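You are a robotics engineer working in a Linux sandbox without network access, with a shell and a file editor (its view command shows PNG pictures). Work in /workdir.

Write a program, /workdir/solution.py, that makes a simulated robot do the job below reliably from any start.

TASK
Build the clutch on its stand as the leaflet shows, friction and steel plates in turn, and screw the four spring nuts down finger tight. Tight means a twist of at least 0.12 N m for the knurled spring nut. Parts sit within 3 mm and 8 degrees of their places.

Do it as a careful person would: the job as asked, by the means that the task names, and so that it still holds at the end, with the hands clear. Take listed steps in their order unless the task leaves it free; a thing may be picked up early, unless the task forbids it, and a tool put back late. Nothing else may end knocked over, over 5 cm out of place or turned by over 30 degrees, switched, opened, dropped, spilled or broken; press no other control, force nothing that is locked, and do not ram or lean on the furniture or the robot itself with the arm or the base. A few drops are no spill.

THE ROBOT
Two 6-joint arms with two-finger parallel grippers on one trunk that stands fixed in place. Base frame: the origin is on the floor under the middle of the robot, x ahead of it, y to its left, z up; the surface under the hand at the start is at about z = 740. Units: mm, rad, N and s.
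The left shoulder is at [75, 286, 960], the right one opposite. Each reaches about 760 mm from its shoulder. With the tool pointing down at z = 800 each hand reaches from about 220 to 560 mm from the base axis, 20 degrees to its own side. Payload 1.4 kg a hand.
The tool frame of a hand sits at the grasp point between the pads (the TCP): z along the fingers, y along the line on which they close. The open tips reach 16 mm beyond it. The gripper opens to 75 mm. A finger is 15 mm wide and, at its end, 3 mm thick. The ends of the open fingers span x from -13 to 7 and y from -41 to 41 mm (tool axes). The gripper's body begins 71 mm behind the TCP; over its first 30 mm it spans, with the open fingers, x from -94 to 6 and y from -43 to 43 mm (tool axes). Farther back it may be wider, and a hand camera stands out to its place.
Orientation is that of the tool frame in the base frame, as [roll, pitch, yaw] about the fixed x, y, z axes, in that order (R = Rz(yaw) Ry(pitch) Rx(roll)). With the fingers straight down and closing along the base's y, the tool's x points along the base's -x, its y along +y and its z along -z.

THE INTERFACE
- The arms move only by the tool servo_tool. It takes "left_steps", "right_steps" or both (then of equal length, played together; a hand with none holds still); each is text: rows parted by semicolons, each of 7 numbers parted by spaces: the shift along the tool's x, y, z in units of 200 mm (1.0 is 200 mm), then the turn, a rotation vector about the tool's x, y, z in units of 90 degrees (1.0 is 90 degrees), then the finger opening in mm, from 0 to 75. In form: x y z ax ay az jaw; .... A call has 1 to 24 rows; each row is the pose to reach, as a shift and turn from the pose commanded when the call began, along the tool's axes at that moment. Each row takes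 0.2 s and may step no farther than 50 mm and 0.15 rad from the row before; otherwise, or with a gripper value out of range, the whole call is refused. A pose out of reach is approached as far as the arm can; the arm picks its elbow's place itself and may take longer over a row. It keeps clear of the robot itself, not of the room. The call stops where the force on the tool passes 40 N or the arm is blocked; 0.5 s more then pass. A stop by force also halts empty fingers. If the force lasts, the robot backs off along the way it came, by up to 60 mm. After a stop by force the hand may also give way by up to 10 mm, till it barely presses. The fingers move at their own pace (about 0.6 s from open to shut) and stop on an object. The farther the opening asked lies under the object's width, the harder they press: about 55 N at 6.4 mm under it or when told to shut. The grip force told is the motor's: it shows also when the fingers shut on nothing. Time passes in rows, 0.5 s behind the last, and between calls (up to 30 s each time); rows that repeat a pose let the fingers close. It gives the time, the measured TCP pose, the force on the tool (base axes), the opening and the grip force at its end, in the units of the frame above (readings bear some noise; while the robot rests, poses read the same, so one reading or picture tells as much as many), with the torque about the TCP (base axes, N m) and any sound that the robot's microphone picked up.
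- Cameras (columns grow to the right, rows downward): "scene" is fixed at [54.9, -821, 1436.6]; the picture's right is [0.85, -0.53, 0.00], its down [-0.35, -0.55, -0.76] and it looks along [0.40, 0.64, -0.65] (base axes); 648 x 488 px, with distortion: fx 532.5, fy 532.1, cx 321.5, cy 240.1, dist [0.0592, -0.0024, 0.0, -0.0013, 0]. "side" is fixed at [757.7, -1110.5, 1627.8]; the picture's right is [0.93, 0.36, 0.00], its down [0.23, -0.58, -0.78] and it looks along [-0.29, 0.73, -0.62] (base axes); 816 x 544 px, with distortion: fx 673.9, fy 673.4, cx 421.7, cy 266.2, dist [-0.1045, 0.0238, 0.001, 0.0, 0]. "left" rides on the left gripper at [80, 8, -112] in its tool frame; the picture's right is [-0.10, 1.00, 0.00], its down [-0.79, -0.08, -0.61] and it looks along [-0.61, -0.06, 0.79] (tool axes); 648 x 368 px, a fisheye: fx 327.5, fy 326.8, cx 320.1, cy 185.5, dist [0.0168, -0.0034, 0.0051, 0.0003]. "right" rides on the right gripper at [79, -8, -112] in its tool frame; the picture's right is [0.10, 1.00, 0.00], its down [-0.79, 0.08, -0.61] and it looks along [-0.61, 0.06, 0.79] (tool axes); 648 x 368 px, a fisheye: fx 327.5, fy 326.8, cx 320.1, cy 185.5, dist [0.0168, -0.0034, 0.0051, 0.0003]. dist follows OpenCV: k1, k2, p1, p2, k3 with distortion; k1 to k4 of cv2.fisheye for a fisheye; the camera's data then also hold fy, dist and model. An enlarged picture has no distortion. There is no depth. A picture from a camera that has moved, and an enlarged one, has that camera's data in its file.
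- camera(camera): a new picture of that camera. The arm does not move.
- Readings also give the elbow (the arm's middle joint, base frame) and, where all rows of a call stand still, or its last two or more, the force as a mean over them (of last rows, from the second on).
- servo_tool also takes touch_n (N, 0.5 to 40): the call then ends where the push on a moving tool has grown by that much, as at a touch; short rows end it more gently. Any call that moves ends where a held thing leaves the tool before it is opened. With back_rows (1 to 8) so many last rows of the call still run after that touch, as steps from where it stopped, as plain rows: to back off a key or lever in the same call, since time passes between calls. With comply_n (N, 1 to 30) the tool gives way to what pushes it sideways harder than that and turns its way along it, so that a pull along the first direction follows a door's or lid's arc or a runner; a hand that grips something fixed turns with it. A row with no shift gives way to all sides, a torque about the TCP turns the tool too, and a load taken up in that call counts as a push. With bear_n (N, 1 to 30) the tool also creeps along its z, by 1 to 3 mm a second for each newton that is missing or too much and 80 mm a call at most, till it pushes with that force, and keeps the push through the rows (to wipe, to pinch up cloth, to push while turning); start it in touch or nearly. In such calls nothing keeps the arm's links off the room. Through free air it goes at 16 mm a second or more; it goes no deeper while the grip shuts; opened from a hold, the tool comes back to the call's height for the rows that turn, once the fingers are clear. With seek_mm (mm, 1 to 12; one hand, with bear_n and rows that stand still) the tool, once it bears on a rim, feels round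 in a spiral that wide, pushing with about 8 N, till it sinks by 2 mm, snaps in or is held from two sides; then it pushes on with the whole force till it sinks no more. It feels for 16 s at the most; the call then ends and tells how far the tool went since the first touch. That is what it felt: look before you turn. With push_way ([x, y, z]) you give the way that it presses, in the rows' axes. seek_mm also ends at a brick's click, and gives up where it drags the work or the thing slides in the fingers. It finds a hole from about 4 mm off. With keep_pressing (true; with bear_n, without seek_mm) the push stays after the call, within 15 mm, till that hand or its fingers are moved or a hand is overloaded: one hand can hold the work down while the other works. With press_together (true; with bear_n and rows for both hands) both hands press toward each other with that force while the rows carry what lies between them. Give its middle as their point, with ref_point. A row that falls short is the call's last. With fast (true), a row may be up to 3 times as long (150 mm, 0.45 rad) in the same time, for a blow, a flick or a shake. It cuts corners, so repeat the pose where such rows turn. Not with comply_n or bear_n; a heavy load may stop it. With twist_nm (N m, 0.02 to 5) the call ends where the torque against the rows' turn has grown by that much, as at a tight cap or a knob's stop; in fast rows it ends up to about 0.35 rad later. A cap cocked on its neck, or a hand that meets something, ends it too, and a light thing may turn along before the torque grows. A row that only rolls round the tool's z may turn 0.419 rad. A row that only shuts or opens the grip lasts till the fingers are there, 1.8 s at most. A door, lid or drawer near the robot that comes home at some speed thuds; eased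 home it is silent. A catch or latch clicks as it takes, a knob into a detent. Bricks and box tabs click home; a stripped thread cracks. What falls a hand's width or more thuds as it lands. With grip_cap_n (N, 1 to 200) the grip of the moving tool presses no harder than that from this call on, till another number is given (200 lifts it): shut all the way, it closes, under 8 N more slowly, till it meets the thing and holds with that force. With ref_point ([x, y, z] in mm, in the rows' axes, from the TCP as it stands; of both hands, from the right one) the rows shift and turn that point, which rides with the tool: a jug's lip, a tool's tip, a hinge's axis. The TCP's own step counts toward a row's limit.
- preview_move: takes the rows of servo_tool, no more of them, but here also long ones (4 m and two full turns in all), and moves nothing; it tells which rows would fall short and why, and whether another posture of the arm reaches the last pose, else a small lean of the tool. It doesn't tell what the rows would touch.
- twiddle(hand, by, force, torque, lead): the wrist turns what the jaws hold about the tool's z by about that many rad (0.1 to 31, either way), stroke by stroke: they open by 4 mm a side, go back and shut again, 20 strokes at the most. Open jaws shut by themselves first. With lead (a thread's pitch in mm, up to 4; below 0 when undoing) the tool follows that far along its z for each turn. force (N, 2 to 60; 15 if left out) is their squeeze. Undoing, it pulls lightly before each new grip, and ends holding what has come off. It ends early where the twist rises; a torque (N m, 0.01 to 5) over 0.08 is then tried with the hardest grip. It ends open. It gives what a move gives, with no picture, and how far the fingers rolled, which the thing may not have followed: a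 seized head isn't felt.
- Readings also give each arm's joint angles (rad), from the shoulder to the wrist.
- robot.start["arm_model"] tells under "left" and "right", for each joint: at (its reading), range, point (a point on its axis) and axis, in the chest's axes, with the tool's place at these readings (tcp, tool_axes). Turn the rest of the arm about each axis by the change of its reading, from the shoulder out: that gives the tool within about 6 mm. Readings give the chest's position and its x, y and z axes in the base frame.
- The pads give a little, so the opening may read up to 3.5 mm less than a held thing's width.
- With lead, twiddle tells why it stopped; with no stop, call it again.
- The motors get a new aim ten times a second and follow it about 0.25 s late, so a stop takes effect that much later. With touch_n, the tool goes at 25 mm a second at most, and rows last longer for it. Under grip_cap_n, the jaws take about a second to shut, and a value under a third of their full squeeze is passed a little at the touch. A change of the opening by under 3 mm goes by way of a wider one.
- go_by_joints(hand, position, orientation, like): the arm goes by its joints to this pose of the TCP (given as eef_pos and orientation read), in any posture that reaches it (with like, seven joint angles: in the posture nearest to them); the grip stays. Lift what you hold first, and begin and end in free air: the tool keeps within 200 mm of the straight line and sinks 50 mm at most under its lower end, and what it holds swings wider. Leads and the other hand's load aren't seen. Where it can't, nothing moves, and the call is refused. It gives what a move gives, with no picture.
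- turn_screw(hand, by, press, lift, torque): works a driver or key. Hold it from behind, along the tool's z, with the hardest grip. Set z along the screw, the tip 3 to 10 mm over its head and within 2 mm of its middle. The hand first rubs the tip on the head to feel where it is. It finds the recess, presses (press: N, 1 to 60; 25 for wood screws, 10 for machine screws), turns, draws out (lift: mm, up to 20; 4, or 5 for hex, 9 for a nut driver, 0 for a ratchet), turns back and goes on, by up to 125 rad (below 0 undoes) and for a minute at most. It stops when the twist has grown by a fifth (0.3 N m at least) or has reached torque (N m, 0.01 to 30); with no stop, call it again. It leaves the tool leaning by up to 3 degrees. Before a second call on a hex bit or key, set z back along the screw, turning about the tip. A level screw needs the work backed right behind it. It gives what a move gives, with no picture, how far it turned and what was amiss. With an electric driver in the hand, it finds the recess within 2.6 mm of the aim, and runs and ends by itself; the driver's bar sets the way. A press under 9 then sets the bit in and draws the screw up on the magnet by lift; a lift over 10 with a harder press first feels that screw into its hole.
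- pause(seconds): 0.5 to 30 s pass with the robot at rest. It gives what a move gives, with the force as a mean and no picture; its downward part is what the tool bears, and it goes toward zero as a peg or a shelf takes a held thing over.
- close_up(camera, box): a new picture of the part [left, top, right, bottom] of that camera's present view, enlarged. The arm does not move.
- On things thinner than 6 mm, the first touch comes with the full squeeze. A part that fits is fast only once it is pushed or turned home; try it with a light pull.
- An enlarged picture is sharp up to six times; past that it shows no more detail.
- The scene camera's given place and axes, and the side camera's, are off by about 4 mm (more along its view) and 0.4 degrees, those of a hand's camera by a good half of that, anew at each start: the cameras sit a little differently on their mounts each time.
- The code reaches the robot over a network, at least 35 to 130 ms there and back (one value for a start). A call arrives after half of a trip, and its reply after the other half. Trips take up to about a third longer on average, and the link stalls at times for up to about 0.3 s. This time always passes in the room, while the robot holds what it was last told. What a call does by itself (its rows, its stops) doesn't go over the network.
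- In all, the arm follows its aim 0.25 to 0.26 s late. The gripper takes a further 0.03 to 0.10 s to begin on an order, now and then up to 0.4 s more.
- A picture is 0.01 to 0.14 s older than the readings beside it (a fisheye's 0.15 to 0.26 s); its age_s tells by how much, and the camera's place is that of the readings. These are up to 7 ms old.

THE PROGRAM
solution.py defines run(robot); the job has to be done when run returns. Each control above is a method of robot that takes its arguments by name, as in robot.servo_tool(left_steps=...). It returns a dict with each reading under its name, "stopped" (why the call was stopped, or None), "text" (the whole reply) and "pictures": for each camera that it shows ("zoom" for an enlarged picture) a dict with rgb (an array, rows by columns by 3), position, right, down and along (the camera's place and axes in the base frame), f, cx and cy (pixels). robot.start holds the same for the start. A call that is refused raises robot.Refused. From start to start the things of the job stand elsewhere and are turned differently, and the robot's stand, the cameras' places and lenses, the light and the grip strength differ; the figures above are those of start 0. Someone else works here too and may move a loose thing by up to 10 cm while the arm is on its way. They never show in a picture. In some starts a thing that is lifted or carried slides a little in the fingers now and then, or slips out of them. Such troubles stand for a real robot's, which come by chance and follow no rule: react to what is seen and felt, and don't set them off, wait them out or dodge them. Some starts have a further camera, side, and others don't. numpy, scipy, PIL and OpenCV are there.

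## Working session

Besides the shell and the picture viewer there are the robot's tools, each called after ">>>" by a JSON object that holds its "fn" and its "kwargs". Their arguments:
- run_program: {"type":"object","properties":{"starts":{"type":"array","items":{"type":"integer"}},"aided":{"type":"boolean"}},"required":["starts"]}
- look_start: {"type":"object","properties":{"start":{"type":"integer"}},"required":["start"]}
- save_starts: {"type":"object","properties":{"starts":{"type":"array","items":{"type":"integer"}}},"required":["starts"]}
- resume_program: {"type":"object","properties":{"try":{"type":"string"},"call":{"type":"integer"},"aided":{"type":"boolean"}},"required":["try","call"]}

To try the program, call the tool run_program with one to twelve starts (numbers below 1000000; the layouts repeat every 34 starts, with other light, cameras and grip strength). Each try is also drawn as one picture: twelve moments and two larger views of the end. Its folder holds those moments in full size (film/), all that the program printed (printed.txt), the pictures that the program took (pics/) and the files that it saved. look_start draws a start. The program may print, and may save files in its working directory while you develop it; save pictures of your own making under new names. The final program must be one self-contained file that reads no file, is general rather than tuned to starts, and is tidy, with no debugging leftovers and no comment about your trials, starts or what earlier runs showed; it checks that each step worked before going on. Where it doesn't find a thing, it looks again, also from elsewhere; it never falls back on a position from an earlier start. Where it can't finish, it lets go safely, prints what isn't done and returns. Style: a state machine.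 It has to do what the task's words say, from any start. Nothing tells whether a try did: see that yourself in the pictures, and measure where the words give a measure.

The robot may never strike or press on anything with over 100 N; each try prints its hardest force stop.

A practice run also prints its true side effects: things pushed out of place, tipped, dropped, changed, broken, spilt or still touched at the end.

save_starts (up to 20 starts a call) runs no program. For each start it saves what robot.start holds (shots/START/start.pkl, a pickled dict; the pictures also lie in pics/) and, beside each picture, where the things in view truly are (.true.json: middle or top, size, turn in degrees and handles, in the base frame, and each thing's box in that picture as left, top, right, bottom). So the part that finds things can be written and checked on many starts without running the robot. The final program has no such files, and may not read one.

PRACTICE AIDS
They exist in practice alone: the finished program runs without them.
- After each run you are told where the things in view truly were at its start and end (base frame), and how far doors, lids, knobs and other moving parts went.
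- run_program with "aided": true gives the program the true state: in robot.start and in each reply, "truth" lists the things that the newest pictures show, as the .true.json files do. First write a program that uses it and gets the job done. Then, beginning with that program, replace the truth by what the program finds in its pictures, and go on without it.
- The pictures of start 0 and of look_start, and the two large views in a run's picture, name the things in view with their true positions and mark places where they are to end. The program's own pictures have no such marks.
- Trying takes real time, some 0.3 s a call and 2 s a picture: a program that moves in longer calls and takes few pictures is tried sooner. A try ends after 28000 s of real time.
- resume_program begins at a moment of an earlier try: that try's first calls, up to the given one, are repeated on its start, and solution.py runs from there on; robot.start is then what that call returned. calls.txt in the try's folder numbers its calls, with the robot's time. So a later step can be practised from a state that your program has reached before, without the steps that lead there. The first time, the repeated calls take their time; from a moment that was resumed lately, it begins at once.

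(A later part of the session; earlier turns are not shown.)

```bash
cd /workdir; cat src/d_arm.py src/h_rig.py
```

```text
# ---------------------------------------------------------------------------
# One arm: soft joints with friction, read at the motors, and a camera on the hand.
# ---------------------------------------------------------------------------

class Trouble(Exception):
    """A step did not work out."""


class Unreachable(Trouble):
    """The arm can't get to a pose, and has not tried."""


class Arm:
    FRICTION = np.array([0.33, 0.9, 0.8, 0.7, 0.45, 0.4]) * DEG  # how far each joint trails its aim
    QUIVER = np.array([0.35, 0.9, -0.75, 0.6, 0.45, 0.4]) * DEG  # a wobble that frees the joints of it
    BACKLASH = np.array([0.14, 0, 0, 0, 0, 0.08]) * DEG          # how far each link trails its motor
    SWING = 2, 2, 1.7, 1.4, 1.1, 0.7, 0
    WIDE = 140, 0, 507, 367

    def __init__(self, robot, side):
        start = robot.start
        self.robot, self.side = robot, side
        self.chain = Chain(start["arm_model"][side], np.array(start["chest position"]))
        self.q = self.chain.zero
        self.play, self.sag = np.zeros(6), np.zeros(6)
        self.read(start)
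        self.aim = self.q.copy()
        self.jaw = float(np.clip(self.opening, 0, 75))
        self.offsets = np.zeros(6)
        self.calibrated = self.frame = pose((-480, 0, -766))
        picture = start["pictures"].get(side) or robot.camera(camera=side)["pictures"][side]
        self.mount = inv(self.chain.tool(self.q)) @ eye_of(picture)
        self.lens = picture["f"], np.array([picture["cx"], picture["cy"]]), np.array(picture["rgb"].shape[1::-1])

    def read(self, reply):
        R = Rotation.from_euler("xyz", reply[self.side + "_orientation"]).as_matrix()
        rough = np.array(reply[self.side + "_joint angles"])[Chain.JOINTS]
        q, reached = self.chain.solve(pose(reply[self.side + "_eef_pos"], R)[None], rough)
        q = q[0] if reached[0] and np.abs(q[0] - rough).max() < DEG else rough
        self.play = np.clip(self.play - (q - self.q), -self.BACKLASH, self.BACKLASH)
        self.q = q
        self.opening = reply[self.side + "_opening"]
        self.squeeze = reply[self.side + "_gripper_force"]
        self.force = np.array(reply[self.side + "_ft_force"])
        self.torque = np.array(reply[self.side + "_ft_torque"])

    @property
    def links(self):
        return self.q + self.play

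    @property
    def tool(self):
        return self.tool_at(self.links)

    def tool_at(self, links):
        return self.frame @ self.chain.tool(links + self.offsets)

    def span(self, point):
        """The level vector from the arm's base to the point."""
        return (point - carry(self.frame, self.chain.points[0])) * (1, 1, 0)

    def bearing(self, point):
        dx, dy, _ = self.span(point)
        return np.arctan2(dy, dx) / DEG

    def solve(self, targets, seed=None):
        """Link angles that bring the true tool to the targets, and the degrees to spare at the limits."""
        targets = inv(self.frame) @ np.array(targets).reshape(-1, 4, 4)
        q, reached = self.chain.solve(targets, None if seed is None else seed + self.offsets)
        q -= self.offsets
        elbow = self.chain.frames(q)[1][:, 1:4]
        bend = np.arccos((unit(elbow[:, 1] - elbow[:, 0]) * unit(elbow[:, 2] - elbow[:, 1])).sum(1).clip(-1, 1))
        spare = np.minimum(np.minimum(q - self.chain.low, self.chain.high - q).min(1) / DEG - 3, bend / DEG - 22)
        return q, np.where(reached, spare, -90)

    def angles_for(self, targets):
        for seed in (self.links, None):
            q, spare = self.solve(targets, seed)
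            if spare.min() > -2:
                return q
        raise Unreachable("a pose is out of reach")

    def send(self, aims, jaws=None, **options):
        """Plays joint aims as rows, splitting steps that are too long. Tells why it stopped, if it did."""
        jaws = np.broadcast_to(self.jaw if jaws is None else np.clip(jaws, 0, 75), len(aims))
        limit = np.array([47, 0.14]) * (3 if options.get("fast") else 1)
        rows, last = [], self.aim
        for aim, jaw in zip(aims, jaws):
            count = 1
            while True:
                piece = np.linspace(last, aim, count + 1)
                T = self.chain.tool(piece)
                step = inv(T[:-1]) @ T[1:]
                length = max(norm(step[:, :3, 3], axis=1).max() / limit[0],
                             norm(rotvec(step[:, :3, :3]), axis=1).max() / limit[1])
                if length <= 1:
                    break
                count = max(count + 1, int(count * length))
            rows += [(q, jaw) for q in piece[1:]]
            last = aim
        for first in range(0, len(rows), 24):
            batch = rows[first:first + 24]
            steps = inv(self.chain.tool(self.aim)) @ self.chain.tool(np.array([q for q, _ in batch]))
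            numbers = np.c_[steps[:, :3, 3] / 200, rotvec(steps[:, :3, :3]) / (np.pi / 2), [j for _, j in batch]]
            text = "; ".join(" ".join("%.6f" % x for x in row) for row in numbers)
            reply = self.robot.servo_tool(**{self.side + "_steps": text}, **options)
            self.read(reply)
            self.aim, self.jaw = batch[-1]
            stopped = reply["stopped"] or ("out of reach" in reply["text"] and "out of reach")
            if stopped:
                self.aim = self.q.copy()
                return stopped
        return None

    def move(self, aims, jaws=None, **options):
        stopped = self.send(aims, jaws, **options)
        if stopped:
            raise Trouble(stopped)

    def grip(self, jaw, **options):
        self.move([self.aim] * 2, jaw, **options)

    def line(self, target, count):
        """Link angles along the straight line to target."""
        start = self.tool
        return self.angles_for([nudged(start, step_to(start, target) * k / count) for k in range(1, count + 1)])

    def rush(self, path, jaw=None):
        """Goes along the link angles to within a few mm, aiming beyond each by the joints' friction."""
        path = np.array(path)
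        ways = np.clip(np.diff(np.vstack([self.links, path]), axis=0) / (0.5 * DEG), -1, 1)
        self.move(np.repeat(path + self.sag + ways * self.FRICTION, 2, axis=0), jaw)

    def quiver(self, path, jaw=None):
        """Goes along the link angles, one to a row, with a wobble that dies away at the end."""
        swing = np.r_[np.full(len(path), self.SWING[0]), self.SWING]
        swing[-2::-2] *= -1
        path = np.vstack([path] + [path[-1]] * len(self.SWING))
        self.move(path + self.sag + swing[:, None] * self.QUIVER, jaw)
        self.play = np.zeros(6)

    def glide(self, target, jaw=None, pace=10):
        """Goes straight toward target, and tells how far from it the tool came to rest."""
        self.quiver(self.line(target, int(np.clip(norm(target[:3, 3] - self.tool[:3, 3]) / pace + 1, 1, 16))), jaw)
        return self.tool[:3, 3] - target[:3, 3]

    def settle(self, target, within=(0.8, 1.0), jaw=None, tries=4, gain=0.6):
        """Comes to within so many mm, level and in height, of a target in free air."""
        goal = self.angles_for([target])[0]
        for _ in range(tries):
            long_way = norm(target[:3, 3] - self.tool[:3, 3]) > 8
            miss = self.glide(target, jaw)
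            if norm(miss) > 50:
                raise Trouble("something is in the hand's way")
            self.aim = self.aim - (0.9 if norm(miss) > 5 else 0.25 if long_way else gain) * (goal - self.links)
            if norm(miss[:2]) < within[0] and abs(miss[2]) < within[1]:
                break
        return miss

    def nodded(self, links, height):
        """The link angles after the shoulder alone has raised the tool by height."""
        reach = norm(self.span(self.tool_at(links)[:3, 3])) - 20
        return links - np.eye(6)[1] * height / reach

    def poised(self, tool, height):
        """The pose from which a dip by height leads to the tool pose."""
        return self.tool_at(self.nodded(self.angles_for([tool])[0], height))

    def dip(self, depth, slack=True):
        """Lowers the tool by the shoulder alone, so that friction holds the other joints where they are."""
        before = self.tool[2, 3]
        first = self.aim + np.eye(6)[1] * self.FRICTION[1] * slack
        self.move(np.linspace(first, self.nodded(first, -depth), 5))
        return before - self.tool[2, 3]

    def sink(self, height):
        """Dips the tool to a height, or till it rests on something. Tells how far above that height it is."""
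        self.dip(max(self.tool[2, 3] - height - 1.2, 0))
        if self.tool[2, 3] > height + 1:
            self.dip(min(self.tool[2, 3] - height + 0.5, 4), False)
        return self.tool[2, 3] - height

    def lower(self, target):
        """Goes straight down to target, stage by stage and with no wobble, as far as nothing holds the tool up."""
        path = self.line(target, int(max(self.tool[2, 3] - target[2, 3], 0) / 6) + 1)
        ways = np.clip((path[-1] - self.links) / (0.5 * DEG), -1, 1)
        for q in path:
            self.move([q + self.sag + ways * self.FRICTION] * 2)
            if self.tool[2, 3] > self.tool_at(q)[2, 3] + 7:
                break

    def ease(self):
        """Takes the shoulder's push off what the tool rests on, without raising the tool."""
        aim = self.aim.copy()
        aim[1] = min(aim[1], self.q[1] + self.sag[1] + self.FRICTION[1] / 2)
        self.move([aim] * 2)

    def arc(self, start, centre, angle, pace):
        """Joint aims that swing the tool from start about the upright line through centre, pace degrees a row."""
        angles = np.linspace(0, angle, max(int(np.ceil(abs(angle) / pace)), 1) + 1)
        path = self.angles_for([turned(start, a, centre) for a in angles])
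        return list(path + np.clip(np.gradient(path, axis=0) / (0.4 * DEG), -1, 1) * self.FRICTION)

    def look(self, point=None, radius=None):
        """An enlarged picture of the ball about point, or of the middle of the camera's view."""
        tool = self.tool
        eye, box = tool @ self.mount, self.WIDE
        if point is not None:
            f, centre, size = self.lens
            local = carry(inv(eye), point)
            middle = centre + f * np.arctan2(norm(local[:2]), local[2]) * unit(local[:2])
            half = np.clip(f * np.arctan(radius / norm(local)), 54, size[1] / 2 - 1)
            middle = np.clip(middle, half, size - 1 - half)
            box = np.r_[middle - half, middle + half]
        picture = self.robot.close_up(camera=self.side, box=[int(x) for x in box])["pictures"]["zoom"]
        hand = [(shape, tool @ T) for shape, T in fingers(self.opening) + alone(PALM)]
        return View(picture, eye, hand + [(TRUNK, self.frame)])

    def find_fingers(self):
        """Learns from the open fingers' outline how the camera sits on the hand."""
        view = self.look()
        view.eye, view.hand, body = self.mount, [], fingers(75)
        rough = scan(view, body, [ORIGIN], 7, 0.5)[0]
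        fit = refine(view, body, rough.T, ORIGIN, [3, 3, 3, 0.3, 0.3, 0.3], (6, 4, 3, 2, 2))
        if fit.match > 0.4:
            self.mount = inv(fit.T) @ self.mount
        return fit.match > 0.4


# ---------------------------------------------------------------------------
# The two arms in the room: getting about, and learning how the arms sit.
# ---------------------------------------------------------------------------

class Rig:
    """One arm works while the other is parked at its side."""

    SIGHT = np.array([-np.sin(22 * DEG), 0, np.cos(22 * DEG)])  # the camera's clearest way past the fingertips
    PARKING = {"left": hand_pose((250, 420, 1010), 30), "right": hand_pose((200, -560, 1000), -60)}

    def __init__(self, robot):
        self.robot = robot
        self.arms = self.right, self.left = Arm(robot, "right"), Arm(robot, "left")
        self.arm = self.right
        self.room = Room()
        self.room.trunk = self.arm.calibrated
        self.held = self.hold = None  # the part in the hand, and its pose in the tool's frame
        self.sightings = []

    @property
    def builder(self):
        return min(self.arms, key=lambda arm: norm(arm.span(np.zeros(3))))

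    def points(self, jaw=None):
        """Points on the hand and on what it holds."""
        points = hand_points(max(jaw or 0, self.arm.opening))
        return np.vstack([points, carry(self.hold, self.held.kind.skin)]) if self.held else points

    def go(self, goal, jaw=None):
        self.arm.rush(self.room.route(self.arm, goal, self.points(jaw)), jaw)

    def park(self):
        self.arm.frame = self.arm.calibrated
        self.go(self.arm.frame @ self.PARKING[self.arm.side])

    def use(self, arm):
        if arm is not self.arm:
            self.park()
            self.arm = arm

    def first_clear(self, poses, jaw=None, needed=10, point=None):
        """The first of the poses that is in reach and clear of the room; if may be, with the point in sight."""
        clear = []
        for T in np.array(poses)[self.arm.solve(poses)[1] > 0]:
            if self.room.space(T, self.points(jaw))[0] > needed:
                if point is None or self.room.in_sight((T @ self.arm.mount)[:3, 3], point):
                    return T
                clear.append(T)
        if not clear:
            raise Unreachable("no clear pose is within reach")
        return clear[0]

    def over(self, tool, height, jaw=None, needed=6, point=None):
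        """A clear pose about that high over the tool pose, drawn back as far as reach demands."""
        back = carry(spin(self.arm.bearing(tool[:3, 3])), -EX)
        poses = [pose(height * more * (EZ + share * back)) @ tool
                 for more in (1, 1.4, 0.7) for share in (0, 0.3, -0.3, 0.6, 1)]
        return self.first_clear(poses, jaw, needed, point)

    def face(self, point, distance, yaw=None, tilt=5, jaw=None):
        """Brings the camera to look at a point from that far, about as yaw and tilt say."""
        self.arm.frame = self.arm.calibrated
        bearing = self.arm.bearing(point)
        yaw = bearing if yaw is None else yaw
        turns = wrap(bearing - yaw) * np.array([0, 0.3, 0.6, 1, 1, 1, 1, 1]) + [0, 0, 0, 0, -35, 35, -70, 70]
        stances = [(far, turn, more) for far in (1, 1.15, 0.88, 1.35) for turn in turns
                   for more in (0, 10, -10, 20, -20, 30, -30, 40) if -30 < tilt + more < 50]
        stances.sort(key=lambda stance: 6 * abs(stance[0] - 1) + abs(stance[1]) / 45 + abs(stance[2]) / 20)
        poses = [hand_pose(point, yaw + turn, tilt + more) @ pose(-self.arm.mount[:3, 3] - far * distance * self.SIGHT)
                 for far, turn, more in stances]
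        self.go(self.first_clear(poses, jaw, 12, point), jaw)

    def stand_back(self):
        self.face(40 * EZ, 340, jaw=75)

    def home(self, view, body, pivot, doubt, span, grain=0.8, least=0.2):
        """Corrects where the arm is thought to be, by a body in view whose place is known."""
        correction, fit = register(view, body, pivot, doubt, span, grain, least)
        self.arm.frame = correction @ self.arm.frame
        return fit.match > least

    def find_stand(self):
        """Looks over the bench for the stand's red base, and moves the frame of the work to it."""
        for x, y in ((0, 0), (0, -220), (0, 220), (-150, -110), (-150, 110), (140, 0)):
            self.face(np.array([x, y, 0.0]), 380)
            view = self.arm.look()
            red = view.rgb[..., 0] > 1.55 * view.rgb[..., 1:].max(2) + 5
            _, _, boxes, centres = cv2.connectedComponentsWithStats(red.astype(np.uint8))
            for k in np.argsort(-boxes[1:, 4])[:2] + 1:
                guess = pose(view.at_height(centres[k], 0)[0])
                fit = locate(view, alone(STAND), guess, [30, 30, 12, 6, 6, 20], 30, range(-40, 50, 10), 2.5, 8)
                if fit.match > 0.3 and fit.count > 150:
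                    frame = inv(pose(fit.T[:3, 3]) @ spin(wrap(yaw_of(fit.T), 90))) @ self.arm.frame
                    for arm in self.arms:
                        arm.frame = arm.calibrated = self.room.trunk = frame
                    return
        raise Trouble("the stand is not to be seen")

    def calibrate(self):
        """Views the stand from several postures, to learn how far the arm's links lie from their readings."""
        arm, origin = self.arm, np.zeros(3)
        stances = (0, 10, 0), (-35, 20, 10), (35, 20, -10), (0, -10, 0), (-50, 0, -15), (50, 0, 15), (0, 35, 0)
        for yaw, tilt, lean in stances:
            poses = np.array([hand_pose(origin, arm.bearing(origin) + yaw * k, tilt + more, lean * k) @ pose((x, 0, -z))
                              for more in (0, 10, 20) for k in (1, 0.6) for x, z in ((40, 135), (60, 190))])
            q, spare = arm.solve(poses)
            if spare.max() > 0:
                arm.rush([q[np.argmax(spare > 0)]])
                view = arm.look(10 * EZ, 125 if self.sighted(arm) < 2 else 100)
                rough = scan(view, alone(STAND), [spin(a) for a in (-6, 0, 6)], 70, 3, 2)[:3]
                fit = best_of(refine(view, alone(STAND), guess.T, guess.T, [20, 20, 20, 5, 5, 5],
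                                     (24, 16, 10, 6, 3, 2, 2)) for guess in rough or [Fit(ORIGIN)])
                if fit.match > 0.3:
                    self.sightings.append((arm, arm.links, inv(view.eye) @ fit.T, origin, 1))
                    self.adjust()
        if self.sighted(arm) < 2:
            raise Trouble("the %s camera does not see the stand well" % arm.side)

    def sighted(self, arm):
        return sum(sighting[0] is arm for sighting in self.sightings)

    def adjust(self):
        """Chooses the arms' errors and the stand's place so that all sightings of the bench agree.

        A sighting is an arm, its link angles, the stand's pose as its camera saw it, the point
        that was looked at, and a weight.
        """
        def frames(x):
            return [inv(pose(x[18:21]) @ spin(x[21])) @ pose(shift) for shift in (x[6:9], x[15:18])]

        def residuals(x):
            errors = [x[:18] / np.tile([1, 1, 1, 4, 4, 4, 3, 3, 3], 2)]
            for arm, frame, offsets in zip(self.arms, frames(x), (x[:6], x[9:15])):
                for hand, links, seen, pivot, weight in self.sightings:
                    if hand is arm:
                        T = frame @ arm.chain.tool(links + offsets * DEG) @ arm.mount @ seen @ pose(pivot)
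                        errors.append(weight * step_to(pose(pivot), T) / np.repeat([2, 0.4 * DEG], 3))
            return np.concatenate(errors)

        stand = inv(self.room.trunk)
        first = np.r_[self.right.offsets / DEG, 0, 0, 0, self.left.offsets / DEG, 0, 0, 0, stand[:3, 3], yaw_of(stand)]
        x = least_squares(residuals, first, loss="soft_l1", x_scale=1.0).x
        for arm, frame, offsets in zip(self.arms, frames(x), (x[:6], x[9:15])):
            arm.offsets, arm.frame, arm.calibrated = offsets * DEG, frame, frame
        self.room.trunk = inv(pose(x[18:21]) @ spin(x[21]))
```

```bash
cd /workdir; cat src/i_hand.py src/j_job.py
```

```text
# ---------------------------------------------------------------------------
# Handiwork: taking a part, setting it down, bringing it into its place, and turning a nut.
# ---------------------------------------------------------------------------

class Fitter(Rig):
    LIGHT_GRIP = NUT.width - 2.5  # the pads slip on a nut that has come home
    CLEAR_OF_NUT = NUT.width + 9
    TWIST = 0.2                   # N m, well over what counts as tight

    def __init__(self, robot):
        super().__init__(robot)
        self.width = 0  # of the held part, between the pads

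    def home_on_part(self, part, doubt, span):
        """Learns where the arm is from a part. Tells whether that is seen in its place, or else is hidden from here."""
        kind = part.kind
        view = self.arm.look(part.middle, kind.radius + span + 4)
        view.neighbours = self.room.fixture
        fit = locate(view, kind.detail, part.T, doubt, span, (0,) if kind.period else kind.turns, kind.grain)
        if fit.match < 0.2 or fit.count < 40:
            return view.shows(part.skin + 2 * EZ).mean() < 0.5
        own_turn = 0 if kind.period else yaw_of(inv(part.T) @ fit.T)
        self.arm.frame = part.T @ spin(own_turn) @ inv(fit.T) @ self.arm.frame
        return True

    def take(self, part, grasp):
        """Closes in on the part by eye, grips it and lifts it."""
        arm, tool = self.arm, part.T @ grasp.local
        vantage = self.over(tool, 75 if part.kind.large else 45, grasp.opening, point=part.middle)
        self.go(vantage, grasp.opening)
        arm.settle(vantage, tries=1)
        if not self.home_on_part(part, part.doubt(10, 4, 1, 6), 15):
            raise Trouble("the %s is not where it was" % part.kind.name)
        tips = carry(tool, hand_points(0))[:, 2].min()
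        hover = raised(tool, np.clip(part.skin[:, 2].max() + 4 - tips, 7, 14))
        for _ in range(3):
            arm.settle(hover, (1.5, 2), tries=2)
            if not self.home_on_part(part, part.doubt(3, 2, 1, 3), 5):
                raise Trouble("the %s has moved" % part.kind.name)
            if norm((arm.tool - hover)[:2, 3]) < 2.5:
                break
        arm.settle(arm.poised(tool, 4), (1.5, 1.5), tries=2)
        if arm.sink(tool[2, 3]) > 6.5:
            raise Trouble("the fingers do not get down beside the %s" % part.kind.name)
        arm.grip(max(0, grasp.width - 10))
        if not grasp.width - 4.5 < arm.opening < grasp.width + 4:
            arm.grip(grasp.opening)
            raise Trouble("the fingers missed the %s" % part.kind.name)
        if not part.upright:
            part.T = turned(part.T, wrap(hand_yaw(tool) - part.heading, 90), part.middle)
        self.room.loose.remove(part)
        self.held, self.hold, self.width = part, inv(arm.tool) @ part.T, grasp.width
        lifted = self.over(tool, 45, needed=-5)
        arm.rush(arm.line(lifted, 2))
        arm.glide(lifted)
        arm.sag = (arm.angles_for([lifted])[0] - arm.links) * part.kind.large
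        self.see_hold()

    def holding(self):
        return self.held is not None and self.arm.opening > self.width - 5 and self.arm.squeeze > 8

    def see_hold(self):
        """Measures how the part sits between the fingers."""
        arm, kind = self.arm, self.held.kind
        if not self.holding():
            raise Trouble("the %s has slipped out" % kind.name)
        self.held.T = arm.tool @ self.hold
        view, lean = arm.look(self.held.middle, kind.radius + 14), 1.5 if self.held.upright else 4
        fit = locate(view, kind.detail, self.held.T, self.held.doubt(3, 3, lean, 4), 4, kind.turns, kind.grain)
        if fit.match < 0.3:
            swings = [arm.tool @ pose(R=rot(EY * a * DEG)) @ self.hold for a in range(-24, 25, 8)]
            slid = best_of(locate(view, kind.detail, T, self.held.doubt(8, 3, 5, 5), 12, kind.turns[::2], kind.grain)
                           for T in swings)
            fit = slid if slid.match > 1.25 * fit.match else fit
        if fit.match < 0.15:
            raise Trouble("the %s is not to be seen in the hand" % kind.name)
        self.held.T = steadied(view, kind, fit.T, self.held.T)
        self.hold = inv(arm.tool) @ self.held.T

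    def has_slid(self, view):
        """Whether the picture shows the held part elsewhere than it was."""
        if not self.holding():
            return True
        body, T = self.held.kind.detail, self.arm.tool @ self.hold
        view.blockers = []
        stays = refine(view, body, T, T, [0.3] * 6, (2, 2))
        moves = locate(view, body, T, self.held.doubt(3, 1, 2, 2), 5, tries=2)
        return moves.match > 1.3 * stays.match and norm(np.subtract(*view.project([T[:3, 3], moves.T[:3, 3]]))) > 4

    def let_go(self, gap):
        self.arm.grip(self.width + 2 * gap)
        self.held, self.arm.sag = None, np.zeros(6)

    def withdraw(self):
        """Raises the hand straight out from among the parts."""
        arm = self.arm
        lowest = carry(arm.tool, self.points())[:, 2].min()
        clear = self.room.top + 8 if norm(arm.tool[:2, 3]) < 110 else Room.CRUISE
        if lowest < clear:
            arm.glide(self.over(arm.tool, clear - lowest, needed=-20))

    def set_down(self, spot):
        """Lowers the held part onto the board at the tool pose spot, and leaves it there."""
        arm, part = self.arm, self.held
        above = self.over(spot, 30)
        self.go(above)
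        arm.settle(above, tries=1)
        arm.settle(arm.poised(spot, 8), (3, 2), tries=2)
        arm.dip(6)
        while arm.tool[2, 3] > spot[2, 3] - 10 and arm.dip(3, False) > 1.2:
            pass
        arm.ease()
        part.T = arm.tool @ self.hold
        self.let_go(WIDE_GAP)
        if part.lean < 45:
            part.T = pose((*part.middle[:2], BOARD_TOP)) @ spin(yaw_of(part.T))
        self.room.loose.append(part)
        self.withdraw()

    def see_clutch(self, doubt=(1.5, 1.5, 1, 0.3, 0.3, 0.1), radius=70):
        """A picture of the clutch, by which the arm learns where it is."""
        view = self.arm.look(EZ * min(self.room.top - 15, 45), radius)
        if self.held:
            view.blockers.append((self.held.kind.shape, self.arm.tool @ self.hold))
        body = self.room.assembly + [(part.kind.shape, part.T) for part in self.room.astray]
        for span in (2 * doubt[0], 30):
            if self.home(view, body, 25 * EZ, doubt, span, least=0.13):
                return view
        raise Trouble("the clutch is not to be seen")

    def see_site(self, mate=None):
        """A first picture of the clutch on arriving, which also tells how the parts that have play now sit."""
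        view = self.see_clutch((5, 5, 4, 1, 1, 0.1), 85)
        self.see_play(view, [BASKET, FRICTION_PLATE], 1.2, range(-21, 22, 3))
        self.see_play(view, [HUB, STEEL_PLATE, PRESSURE_PLATE, BEARING, SPRING, NUT], 0.5, range(-6, 7, 3))
        if mate is BEARING:
            self.see_play(view, [BEARING], 1.8, [0])
        return view

    def see_play(self, view, kinds, play, turns):
        """Finds how the built parts of some kinds have turned as one, and shifted within their play."""
        group = [part for part in self.room.built if part.kind in kinds]
        if not group:
            return
        others = [part for part in self.room.built + self.room.astray if part not in group]
        view.neighbours = alone(STAND) + [(part.kind.shape, part.T) for part in others]
        T = group[0].T
        shapes = [(part.kind.shape, inv(T) @ part.T) for part in group]
        starts = [fit.T for fit in scan(view, shapes, [T @ spin(turn) for turn in turns], 1, 0.8)[:2]] + [T]
        fit = best_of(refine(view, shapes, start, pose(T[2, 3] * EZ, start[:3, :3]), [0.5, 0.5, 0.1, 0.05, 0.05, 3],
                             (6, 4, 2.5, 2)) for start in starts)
        view.neighbours = []
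        if fit.match > 0.18 and fit.count > 30:
            shift = pose((*fit.T[:2, 3].clip(-play, play), T[2, 3])) @ spin(yaw_of(fit.T)) @ inv(T)
            for part in group + [part for part in self.room.astray if part.kind in kinds]:
                part.T = shift @ part.T

    def held_at(self):
        """Where the held part is now, after a look at the clutch and at the part."""
        if self.has_slid(self.see_clutch()):
            self.see_hold()
        return self.arm.tool @ self.hold

    def line_up(self, goal, within, drop):
        """Hovers so that a dip of the shoulder, by about drop, will bring the held part to the pose goal."""
        arm, aims, strayed = self.arm, [], False
        arm.settle(arm.poised(goal @ inv(self.hold), drop), (1, 1.5), tries=2)
        for attempt in range(14):
            hold, height = self.hold, self.held_at()[2, 3] - goal[2, 3]
            miss = norm((arm.tool_at(arm.nodded(arm.links, -max(height, 0) * bool(drop))) @ self.hold - goal)[:2, 3])
            if drop and height < -3 and miss < 2.5:
                return
            if miss < within * max(1, 0.5 + attempt / 8) and -3 < height < 3 + 2 * drop:
                return
            aims = aims[-2:] * (hold is self.hold) + [arm.nodded(arm.angles_for([goal @ inv(self.hold)])[0], drop)]
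            target = arm.tool_at(np.mean(aims, axis=0))
            if strayed and miss > 2.5:
                arm.settle(raised(target, 10), (1.2, 2), tries=4)
            strayed = miss > 2.5 and not strayed
            arm.settle(target, tries=1, gain=0.35)
        raise Trouble("the %s does not come to rest over its place" % self.held.kind.name)

    def enter(self, step, seat, release, twist):
        """Brings the held part past the rim at its gate, down to the height release.

        Where it lands on the rim, it is tried a little to each side.
        """
        arm, past = self.arm, max(step.gate - 3.5, release + 2.5)
        for aside in ((0, 0), (1.3, 0), (-1.3, 0), (0, 1.3), (0, -1.3), (2.4, 0), (-2.4, 0)):
            gate = pose(carry(spin(hand_yaw(arm.tool)), (*aside, step.gate - step.seat))) @ seat
            self.line_up(gate, step.within, 3.5)
            down = raised(gate, release - step.gate) @ inv(self.hold)
            arm.sink(down[2, 3] + max(step.gate - 2.5 - release, 0))
            if twist:
                arm.move(arm.arc(down, gate[:3, 3], -twist, 8)[1:])
            elif arm.tool[2, 3] > down[2, 3] + 1.5:
                arm.lower(down)
            arm.ease()
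            height = self.held_at()[2, 3]
            if height < past:
                return
            arm.glide(raised(arm.tool, step.gate + 5 - height))
        raise Trouble("the %s does not go in" % step.kind.name)

    def straddle(self, nut, yaw, tilt):
        """Lowers the open fingers about a nut on its stud. Tells where the stud is."""
        arm = self.arm
        above = self.over(nut_pose(nut.middle, yaw, tilt), 30, self.CLEAR_OF_NUT)
        self.go(above, self.CLEAR_OF_NUT)
        arm.settle(above, tries=1)
        self.see_site()
        tool = nut_pose(nut.middle, yaw, tilt)
        arm.settle(raised(tool, 16), (1.5, 2), tries=2)
        self.see_clutch()
        if norm(arm.settle(tool, (1.2, 1.5), tries=3)) > 5:
            raise Trouble("the fingers do not get down beside the nut")
        return nut.T[:3, 3]

    def stroke(self, start, post, angle, jaw, pace, **options):
        """Swings the open hand back to start, grips the nut and turns it clockwise. Tells why it stopped, if it did."""
        arm = self.arm
        behind = wrap(hand_yaw(start) - hand_yaw(arm.tool))
        back, forth = arm.arc(turned(start, -behind, post), post, behind, 17), arm.arc(start, post, -angle, pace)
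        rest = (back[-1] + forth[0]) / 2
        arm.move([arm.aim] + back[1:] + [rest, rest], [self.CLEAR_OF_NUT] * (len(back) + 1) + [jaw], fast=True)
        if abs(arm.opening - NUT.width) > 3.5 and jaw < NUT.width - 5:
            raise Trouble("the fingers missed the nut")
        return arm.send(forth[1:] + forth[-1:], **options)


# ---------------------------------------------------------------------------
# The job, as a state machine. Each state's method returns the next state.
# ---------------------------------------------------------------------------

class State(Enum):
    PREPARE = auto()  # learn how the cameras and arms sit, and where the stand is
    SURVEY = auto()   # look over the bench for the parts
    CHOOSE = auto()   # choose the next part, the arm and the grasp
    LOOK = auto()     # look closely at that part and what is about it
    PICK = auto()     # take it
    STAGE = auto()    # set it down where it can be taken better
    FIT = auto()      # put it in its place on the stand
    CHECK = auto()    # see whether it sits there
    SCREW = auto()    # turn a nut down till it is tight
    RECOVER = auto()  # get the hand free after a trouble
    FINISH = auto()   # let go, clear the hands away and report
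    DONE = auto()


class Job(Fitter):
    PATIENCE = 14  # troubles borne in one step

    def __init__(self, robot):
        super().__init__(robot)
        self.plan = None
        self.placed = None  # the part that was let go on the stand, until it is seen to sit there
        self.tight = False  # whether that part is a nut whose twist has risen
        self.fresh = []     # the parts in the last close look
        self.hints = []     # places at which to look first for a lost part
        self.misses = []    # the grasps that were tried in this step
        self.troubles = self.looks = self.surveys = 0

    @property
    def step(self):
        return STEPS[len(self.room.built)]

    def needed(self, kind):
        return sum(step.kind is kind for step in STEPS[len(self.room.built):])

    def known(self, kind):
        return [part for part in self.room.loose if part.kind is kind]

    def run(self, state=State.PREPARE):
        while state is not State.DONE:
            state = self.advance(state)

    def advance(self, state):
        try:
            state = getattr(self, state.name.lower())()
        except (Trouble, self.robot.Refused) as trouble:
            print("%s: %s" % (state.name.capitalize(), trouble))
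            self.troubles += 1
            state = State.RECOVER
        return State.FINISH if self.troubles > self.PATIENCE and state is not State.DONE else state

    def prepare(self):
        if not self.sightings:
            for arm in self.arms:
                arm.find_fingers()
            self.use(self.arms[1 - self.troubles % 2])
            self.find_stand()
        self.room.leaflet = UNSEEN_LEAFLET
        for arm in sorted(self.arms, key=lambda arm: arm is not self.arm):
            self.use(arm)
            self.calibrate()
        return State.SURVEY

    def glance(self, point, distance, yaw=None):
        """A wide picture of the bench about a point, or None if the arm can't get there."""
        try:
            self.face(point, distance, yaw, 0, 75)
        except Unreachable:
            return None
        view = self.arm.look()
        if self.home(view, self.room.fixture, point, [10, 10, 4, 1, 1, 1.5], 25, 1.5) and not self.surveys:
            self.sightings.append((self.arm, self.arm.links, inv(view.eye), point, 0.5))
        return view

    def notice(self, view):
        """Takes what a picture shows into the list of loose parts. Tells which parts are new in it."""
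        room, found, kept = self.room, detect(view, self.room), []
        for part in room.loose:
            if plain(view, part) and not part.on_stand:
                part.match /= 2
        for part in distinct(found + room.loose):
            lacking = sum(other.kind is part.kind for other in kept) < self.needed(part.kind)
            if part.match > (0.2 if lacking else 0.5):
                kept.append(part)
        room.loose = kept
        return [part for part in found if part in kept]

    def viewpoints(self):
        """Where to look, and with which arm: at the hints, then along the bench; more finely after the first time."""
        for point in self.hints:
            for yaw in (-35, 35):
                arm = min(self.arms, key=lambda arm: norm(arm.span(point)) - 100 * (arm is self.arm))
                yield arm, point, 330, arm.bearing(point) + yaw
        xs, ys, distance = ((-230, -90, 70), (80, 240, 400), 280) if self.surveys else ((-165, 30), (110, 330), 370)
        for arm in sorted(self.arms, key=lambda arm: arm is not self.arm):
            for k, y in enumerate(ys):
                for x in xs[::(-1) ** k]:
                    yield arm, np.array([x, y if arm is self.left else -y, BOARD_TOP]), distance, 0

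    def survey(self):
        views = []
        for arm, point, distance, yaw in self.viewpoints():
            self.use(arm)
            view = self.glance(point, distance, yaw)
            if view and not self.surveys:
                views.append(view)
            elif view:
                self.fresh = self.notice(view) * (self.looks > 2)
                if all(len(self.known(step.kind)) >= self.needed(step.kind) for step in STEPS):
                    break
        if views:
            self.adjust()
            self.room.leaflet = find_leaflet(views) or UNSEEN_LEAFLET
            for view in views:
                self.notice(view)
        self.hints, self.surveys = [], self.surveys + 1
        return State.CHOOSE

    def candidates(self):
        """Lists of the parts to take next, the most urgent first."""
        room, due = self.room, self.known(self.step.kind)
        if room.astray:
            yield room.astray
            return
        if self.step.kind is BASKET and self.troubles < 5:
            yield [part for part in room.loose if not part.kind.large and part.middle[0] > -20
                   and norm(part.middle) < 200 and hemmed_in(self.arms, room, part)]
        yield due
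        yield [part for part in room.loose if part not in due and any(
            norm(part.middle - other.middle) < part.kind.radius + other.kind.radius + 45 for other in due)]

    def choose(self):
        if len(self.room.built) == len(STEPS):
            return State.FINISH
        for parts in self.candidates():
            plans = [make_plan(self.room, arm, self.builder, self.step, part, self.misses)
                     for part in parts for arm in self.arms]
            plans = [plan for plan in plans if plan.grasp]
            if plans:
                break
        else:
            print("Choose: no %s is seen within reach" % self.step.kind.name)
            self.troubles += 3
            return State.SURVEY

        def ready(plan):
            return plan.part.on_stand or plan.part in self.fresh and plan.arm is self.arm

        self.plan = max(plans, key=lambda plan: plan.rating + 3 * self.looks * ready(plan) + 2 * (plan.arm is self.arm))
        return State.PICK if ready(self.plan) else State.LOOK

    def look(self):
        part, large = self.plan.part, self.plan.part.kind.large
        self.looks += 1
        self.troubles += self.looks > 4
        self.use(self.plan.arm)
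        self.face(part.middle, 230 if large else 200, hand_yaw(part.T @ self.plan.grasp.local), 5, 75)
        view = self.arm.look(part.middle, 100 if large else 75)
        self.home(view, self.room.fixture, part.middle, [8, 8, 3, 0.5, 0.5, 1], 14, 1)
        self.room.loose.remove(part)
        self.fresh = self.notice(view)
        if any(other.kind is part.kind and norm(other.middle - part.middle) < 100 for other in self.fresh):
            return State.CHOOSE
        self.hints = [part.middle]
        return State.SURVEY

    def pick(self):
        plan = self.plan
        self.looks, self.fresh = 0, []
        self.misses.append((plan.arm, plan.part.T @ plan.grasp.local))
        self.troubles += len(self.misses) > 4
        self.use(plan.arm)
        self.take(plan.part, plan.grasp)
        return State.FIT if plan.spot is None else State.STAGE

    def stage(self):
        arm, room = self.arm, self.room
        arm.frame = arm.calibrated
        self.held.T = arm.tool @ self.hold
        spots = free_spots(room, arm, self.builder, self.held)
        spot, _ = best_spot(room, arm, spots, self.held, self.hold, self.width)
        if spot is None:
            spot = any_spot(room, arm, spots, self.held, self.hold)
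        self.set_down(spot)
        return State.CHOOSE

    def fit(self):
        arm, room, step, part = self.arm, self.room, self.step, self.held

        def tool(height):
            return raised(step.datum(room), height - step.seat) @ place @ inv(self.hold)

        arm.frame = arm.calibrated
        place, rating = best_place(room, arm, step, self.hold, self.width)
        if rating > 0:
            vantage = tool(room.top + APPROACH)
            if step.kind in (BASKET, HUB, PRESSURE_PLATE):
                vantage = self.first_clear([vantage @ pose((0, y, z)) for z in (-6, -25, -45) for y in (115, -115, 90, -90)])
            self.go(vantage)
            arm.settle(vantage, tries=1)
            self.see_hold()
            self.see_site(step.mate)
            place, rating = best_place(room, arm, step, self.hold, self.width, place)
        if rating <= 0:
            return State.STAGE
        twist = 0
        if step.kind is NUT:
            post = (step.datum(room) @ place)[:3, 3]
            first, last = sweep(room, arm, post, hand_tilt(tool(0)))
            if first == last:
                return State.STAGE
            first = min(first, max(arm.bearing(post) + 30, last + 70))
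            place, twist = place @ spin(first - hand_yaw(tool(0))), min(first - last, 70)
        above = tool(room.top + APPROACH)
        if norm(step_to(arm.tool, above) * [1, 1, 1, 100, 100, 100]) > 15:
            arm.rush(arm.line(raised(above, 3), 3))
            arm.settle(above, tries=1)
        if step.kind.large:
            arm.settle(tool(room.top + 8), (1.5, 2.5), tries=3)

        heights = np.arange(step.release[0], step.release[1] + 0.1, 0.5)
        clear = room.space([tool(height) for height in heights], hand_points(self.width + 2 * LET_GO)) > 1.2
        release, seat = heights[clear.argmax() if clear.any() else -1], step.datum(room) @ place
        if step.gate is None:
            self.line_up(raised(seat, release + 1 - step.seat), step.within, 0)
        else:
            self.enter(step, seat, release, twist)
        self.let_go(LET_GO)
        part.T, self.placed, self.tight = seat, part, False
        room.loose.append(part)
        self.withdraw()
        return State.CHECK

    def check(self):
        room, step, part = self.room, self.step, self.placed
        least, fits = 0.18 if step.kind.large else 0.25, []
        for turn in (0, 45, -45):
            self.face(part.middle, 200 if step.kind.large else 160, self.arm.bearing(part.middle) + turn,
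                      10 if step.kind.large else 25, 75)
            view = self.see_site()
            view.neighbours, seat = room.assembly, raised(part.T, step.seat - part.T[2, 3])
            fits.append(find_placed(view, step, seat))
            if fits[-1].match > least and sits(step, seat, fits[-1].T, step.kind is NUT and not self.tight):
                break
        else:
            self.placed, fit = None, best_of(fits)
            part.T, part.match = fit.T, 1
            if fit.match > least:
                raise Trouble("the %s is not seated" % step.kind.name)
            room.loose.remove(part)
            self.hints = [seat[:3, 3]]
            raise Trouble("the %s is not to be seen in its place" % step.kind.name)
        if step.kind is NUT and not self.tight:
            part.T = raised(seat, fits[-1].T[2, 3] - step.seat)
            return State.SCREW
        part.T = pose((*fits[-1].T[:2, 3], step.seat)) @ spin(yaw_of(fits[-1].T)) if step.kind in (BASKET, HUB) else seat
        room.loose.remove(part)
        room.built.append(part)
        self.placed, self.misses, self.troubles = None, [], 0
        return State.CHOOSE

    def screw(self):
        nut = self.placed
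        ways = [(arm, tilt, *sweep(self.room, arm, nut.middle, tilt)) for arm in self.arms for tilt in range(0, 41, 10)]
        arm, tilt, first, last = max(ways, key=lambda way: way[2] - way[3] - way[1] / 2 + 20 * (way[0] is self.arm))
        angle = first - last
        if angle < 15:
            raise Trouble("the hand has no room to turn the nut")
        self.use(arm)
        arm.frame = arm.calibrated
        post = self.straddle(nut, (first + last) / 2, tilt)
        start = nut_pose(post, first, tilt)
        for _ in range(int(360 * (nut.T[2, 3] - self.step.seat) / PITCH / angle)):
            if self.stroke(start, post, angle, self.LIGHT_GRIP, 17, fast=True):
                raise Trouble("the hand met something while it turned the nut")
        for _ in range(int(1000 / angle)):
            if self.stroke(start, post, min(angle, 90), 0, 4, twist_nm=self.TWIST):
                self.tight = True
                break
        arm.grip(self.CLEAR_OF_NUT)
        nut.T = raised(nut.T, self.step.seat - nut.T[2, 3])
        self.withdraw()
        self.troubles += not self.tight
        return State.CHECK

    def recover(self):
        self.fresh = []
        if self.held:
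            self.arm.grip(self.arm.jaw)
            if not self.holding():
                self.hints = [np.r_[self.arm.tool[:2, 3], BOARD_TOP]]
                self.let_go(WIDE_GAP)
        elif self.placed and self.placed.kind is NUT:
            self.arm.grip(self.CLEAR_OF_NUT)
        self.withdraw()
        if self.held:
            return State.STAGE
        if self.placed:
            return State.CHECK
        if any(self.sighted(arm) < 2 for arm in self.arms):
            return State.PREPARE
        return State.SURVEY if self.hints or not self.surveys else State.CHOOSE

    def finish(self):
        for action in [self.stage] * self.holding() + [self.withdraw, self.stand_back]:
            try:
                action()
            except (Trouble, self.robot.Refused) as trouble:
                print("Finish: %s" % trouble)
        left = [step.kind.name for step in STEPS[len(self.room.built):]]
        print("Not fitted: %s." % ", ".join(left) if left else "The clutch is built and its four nuts are tight.")
        return State.DONE


def run(robot):
    Job(robot).run()
```

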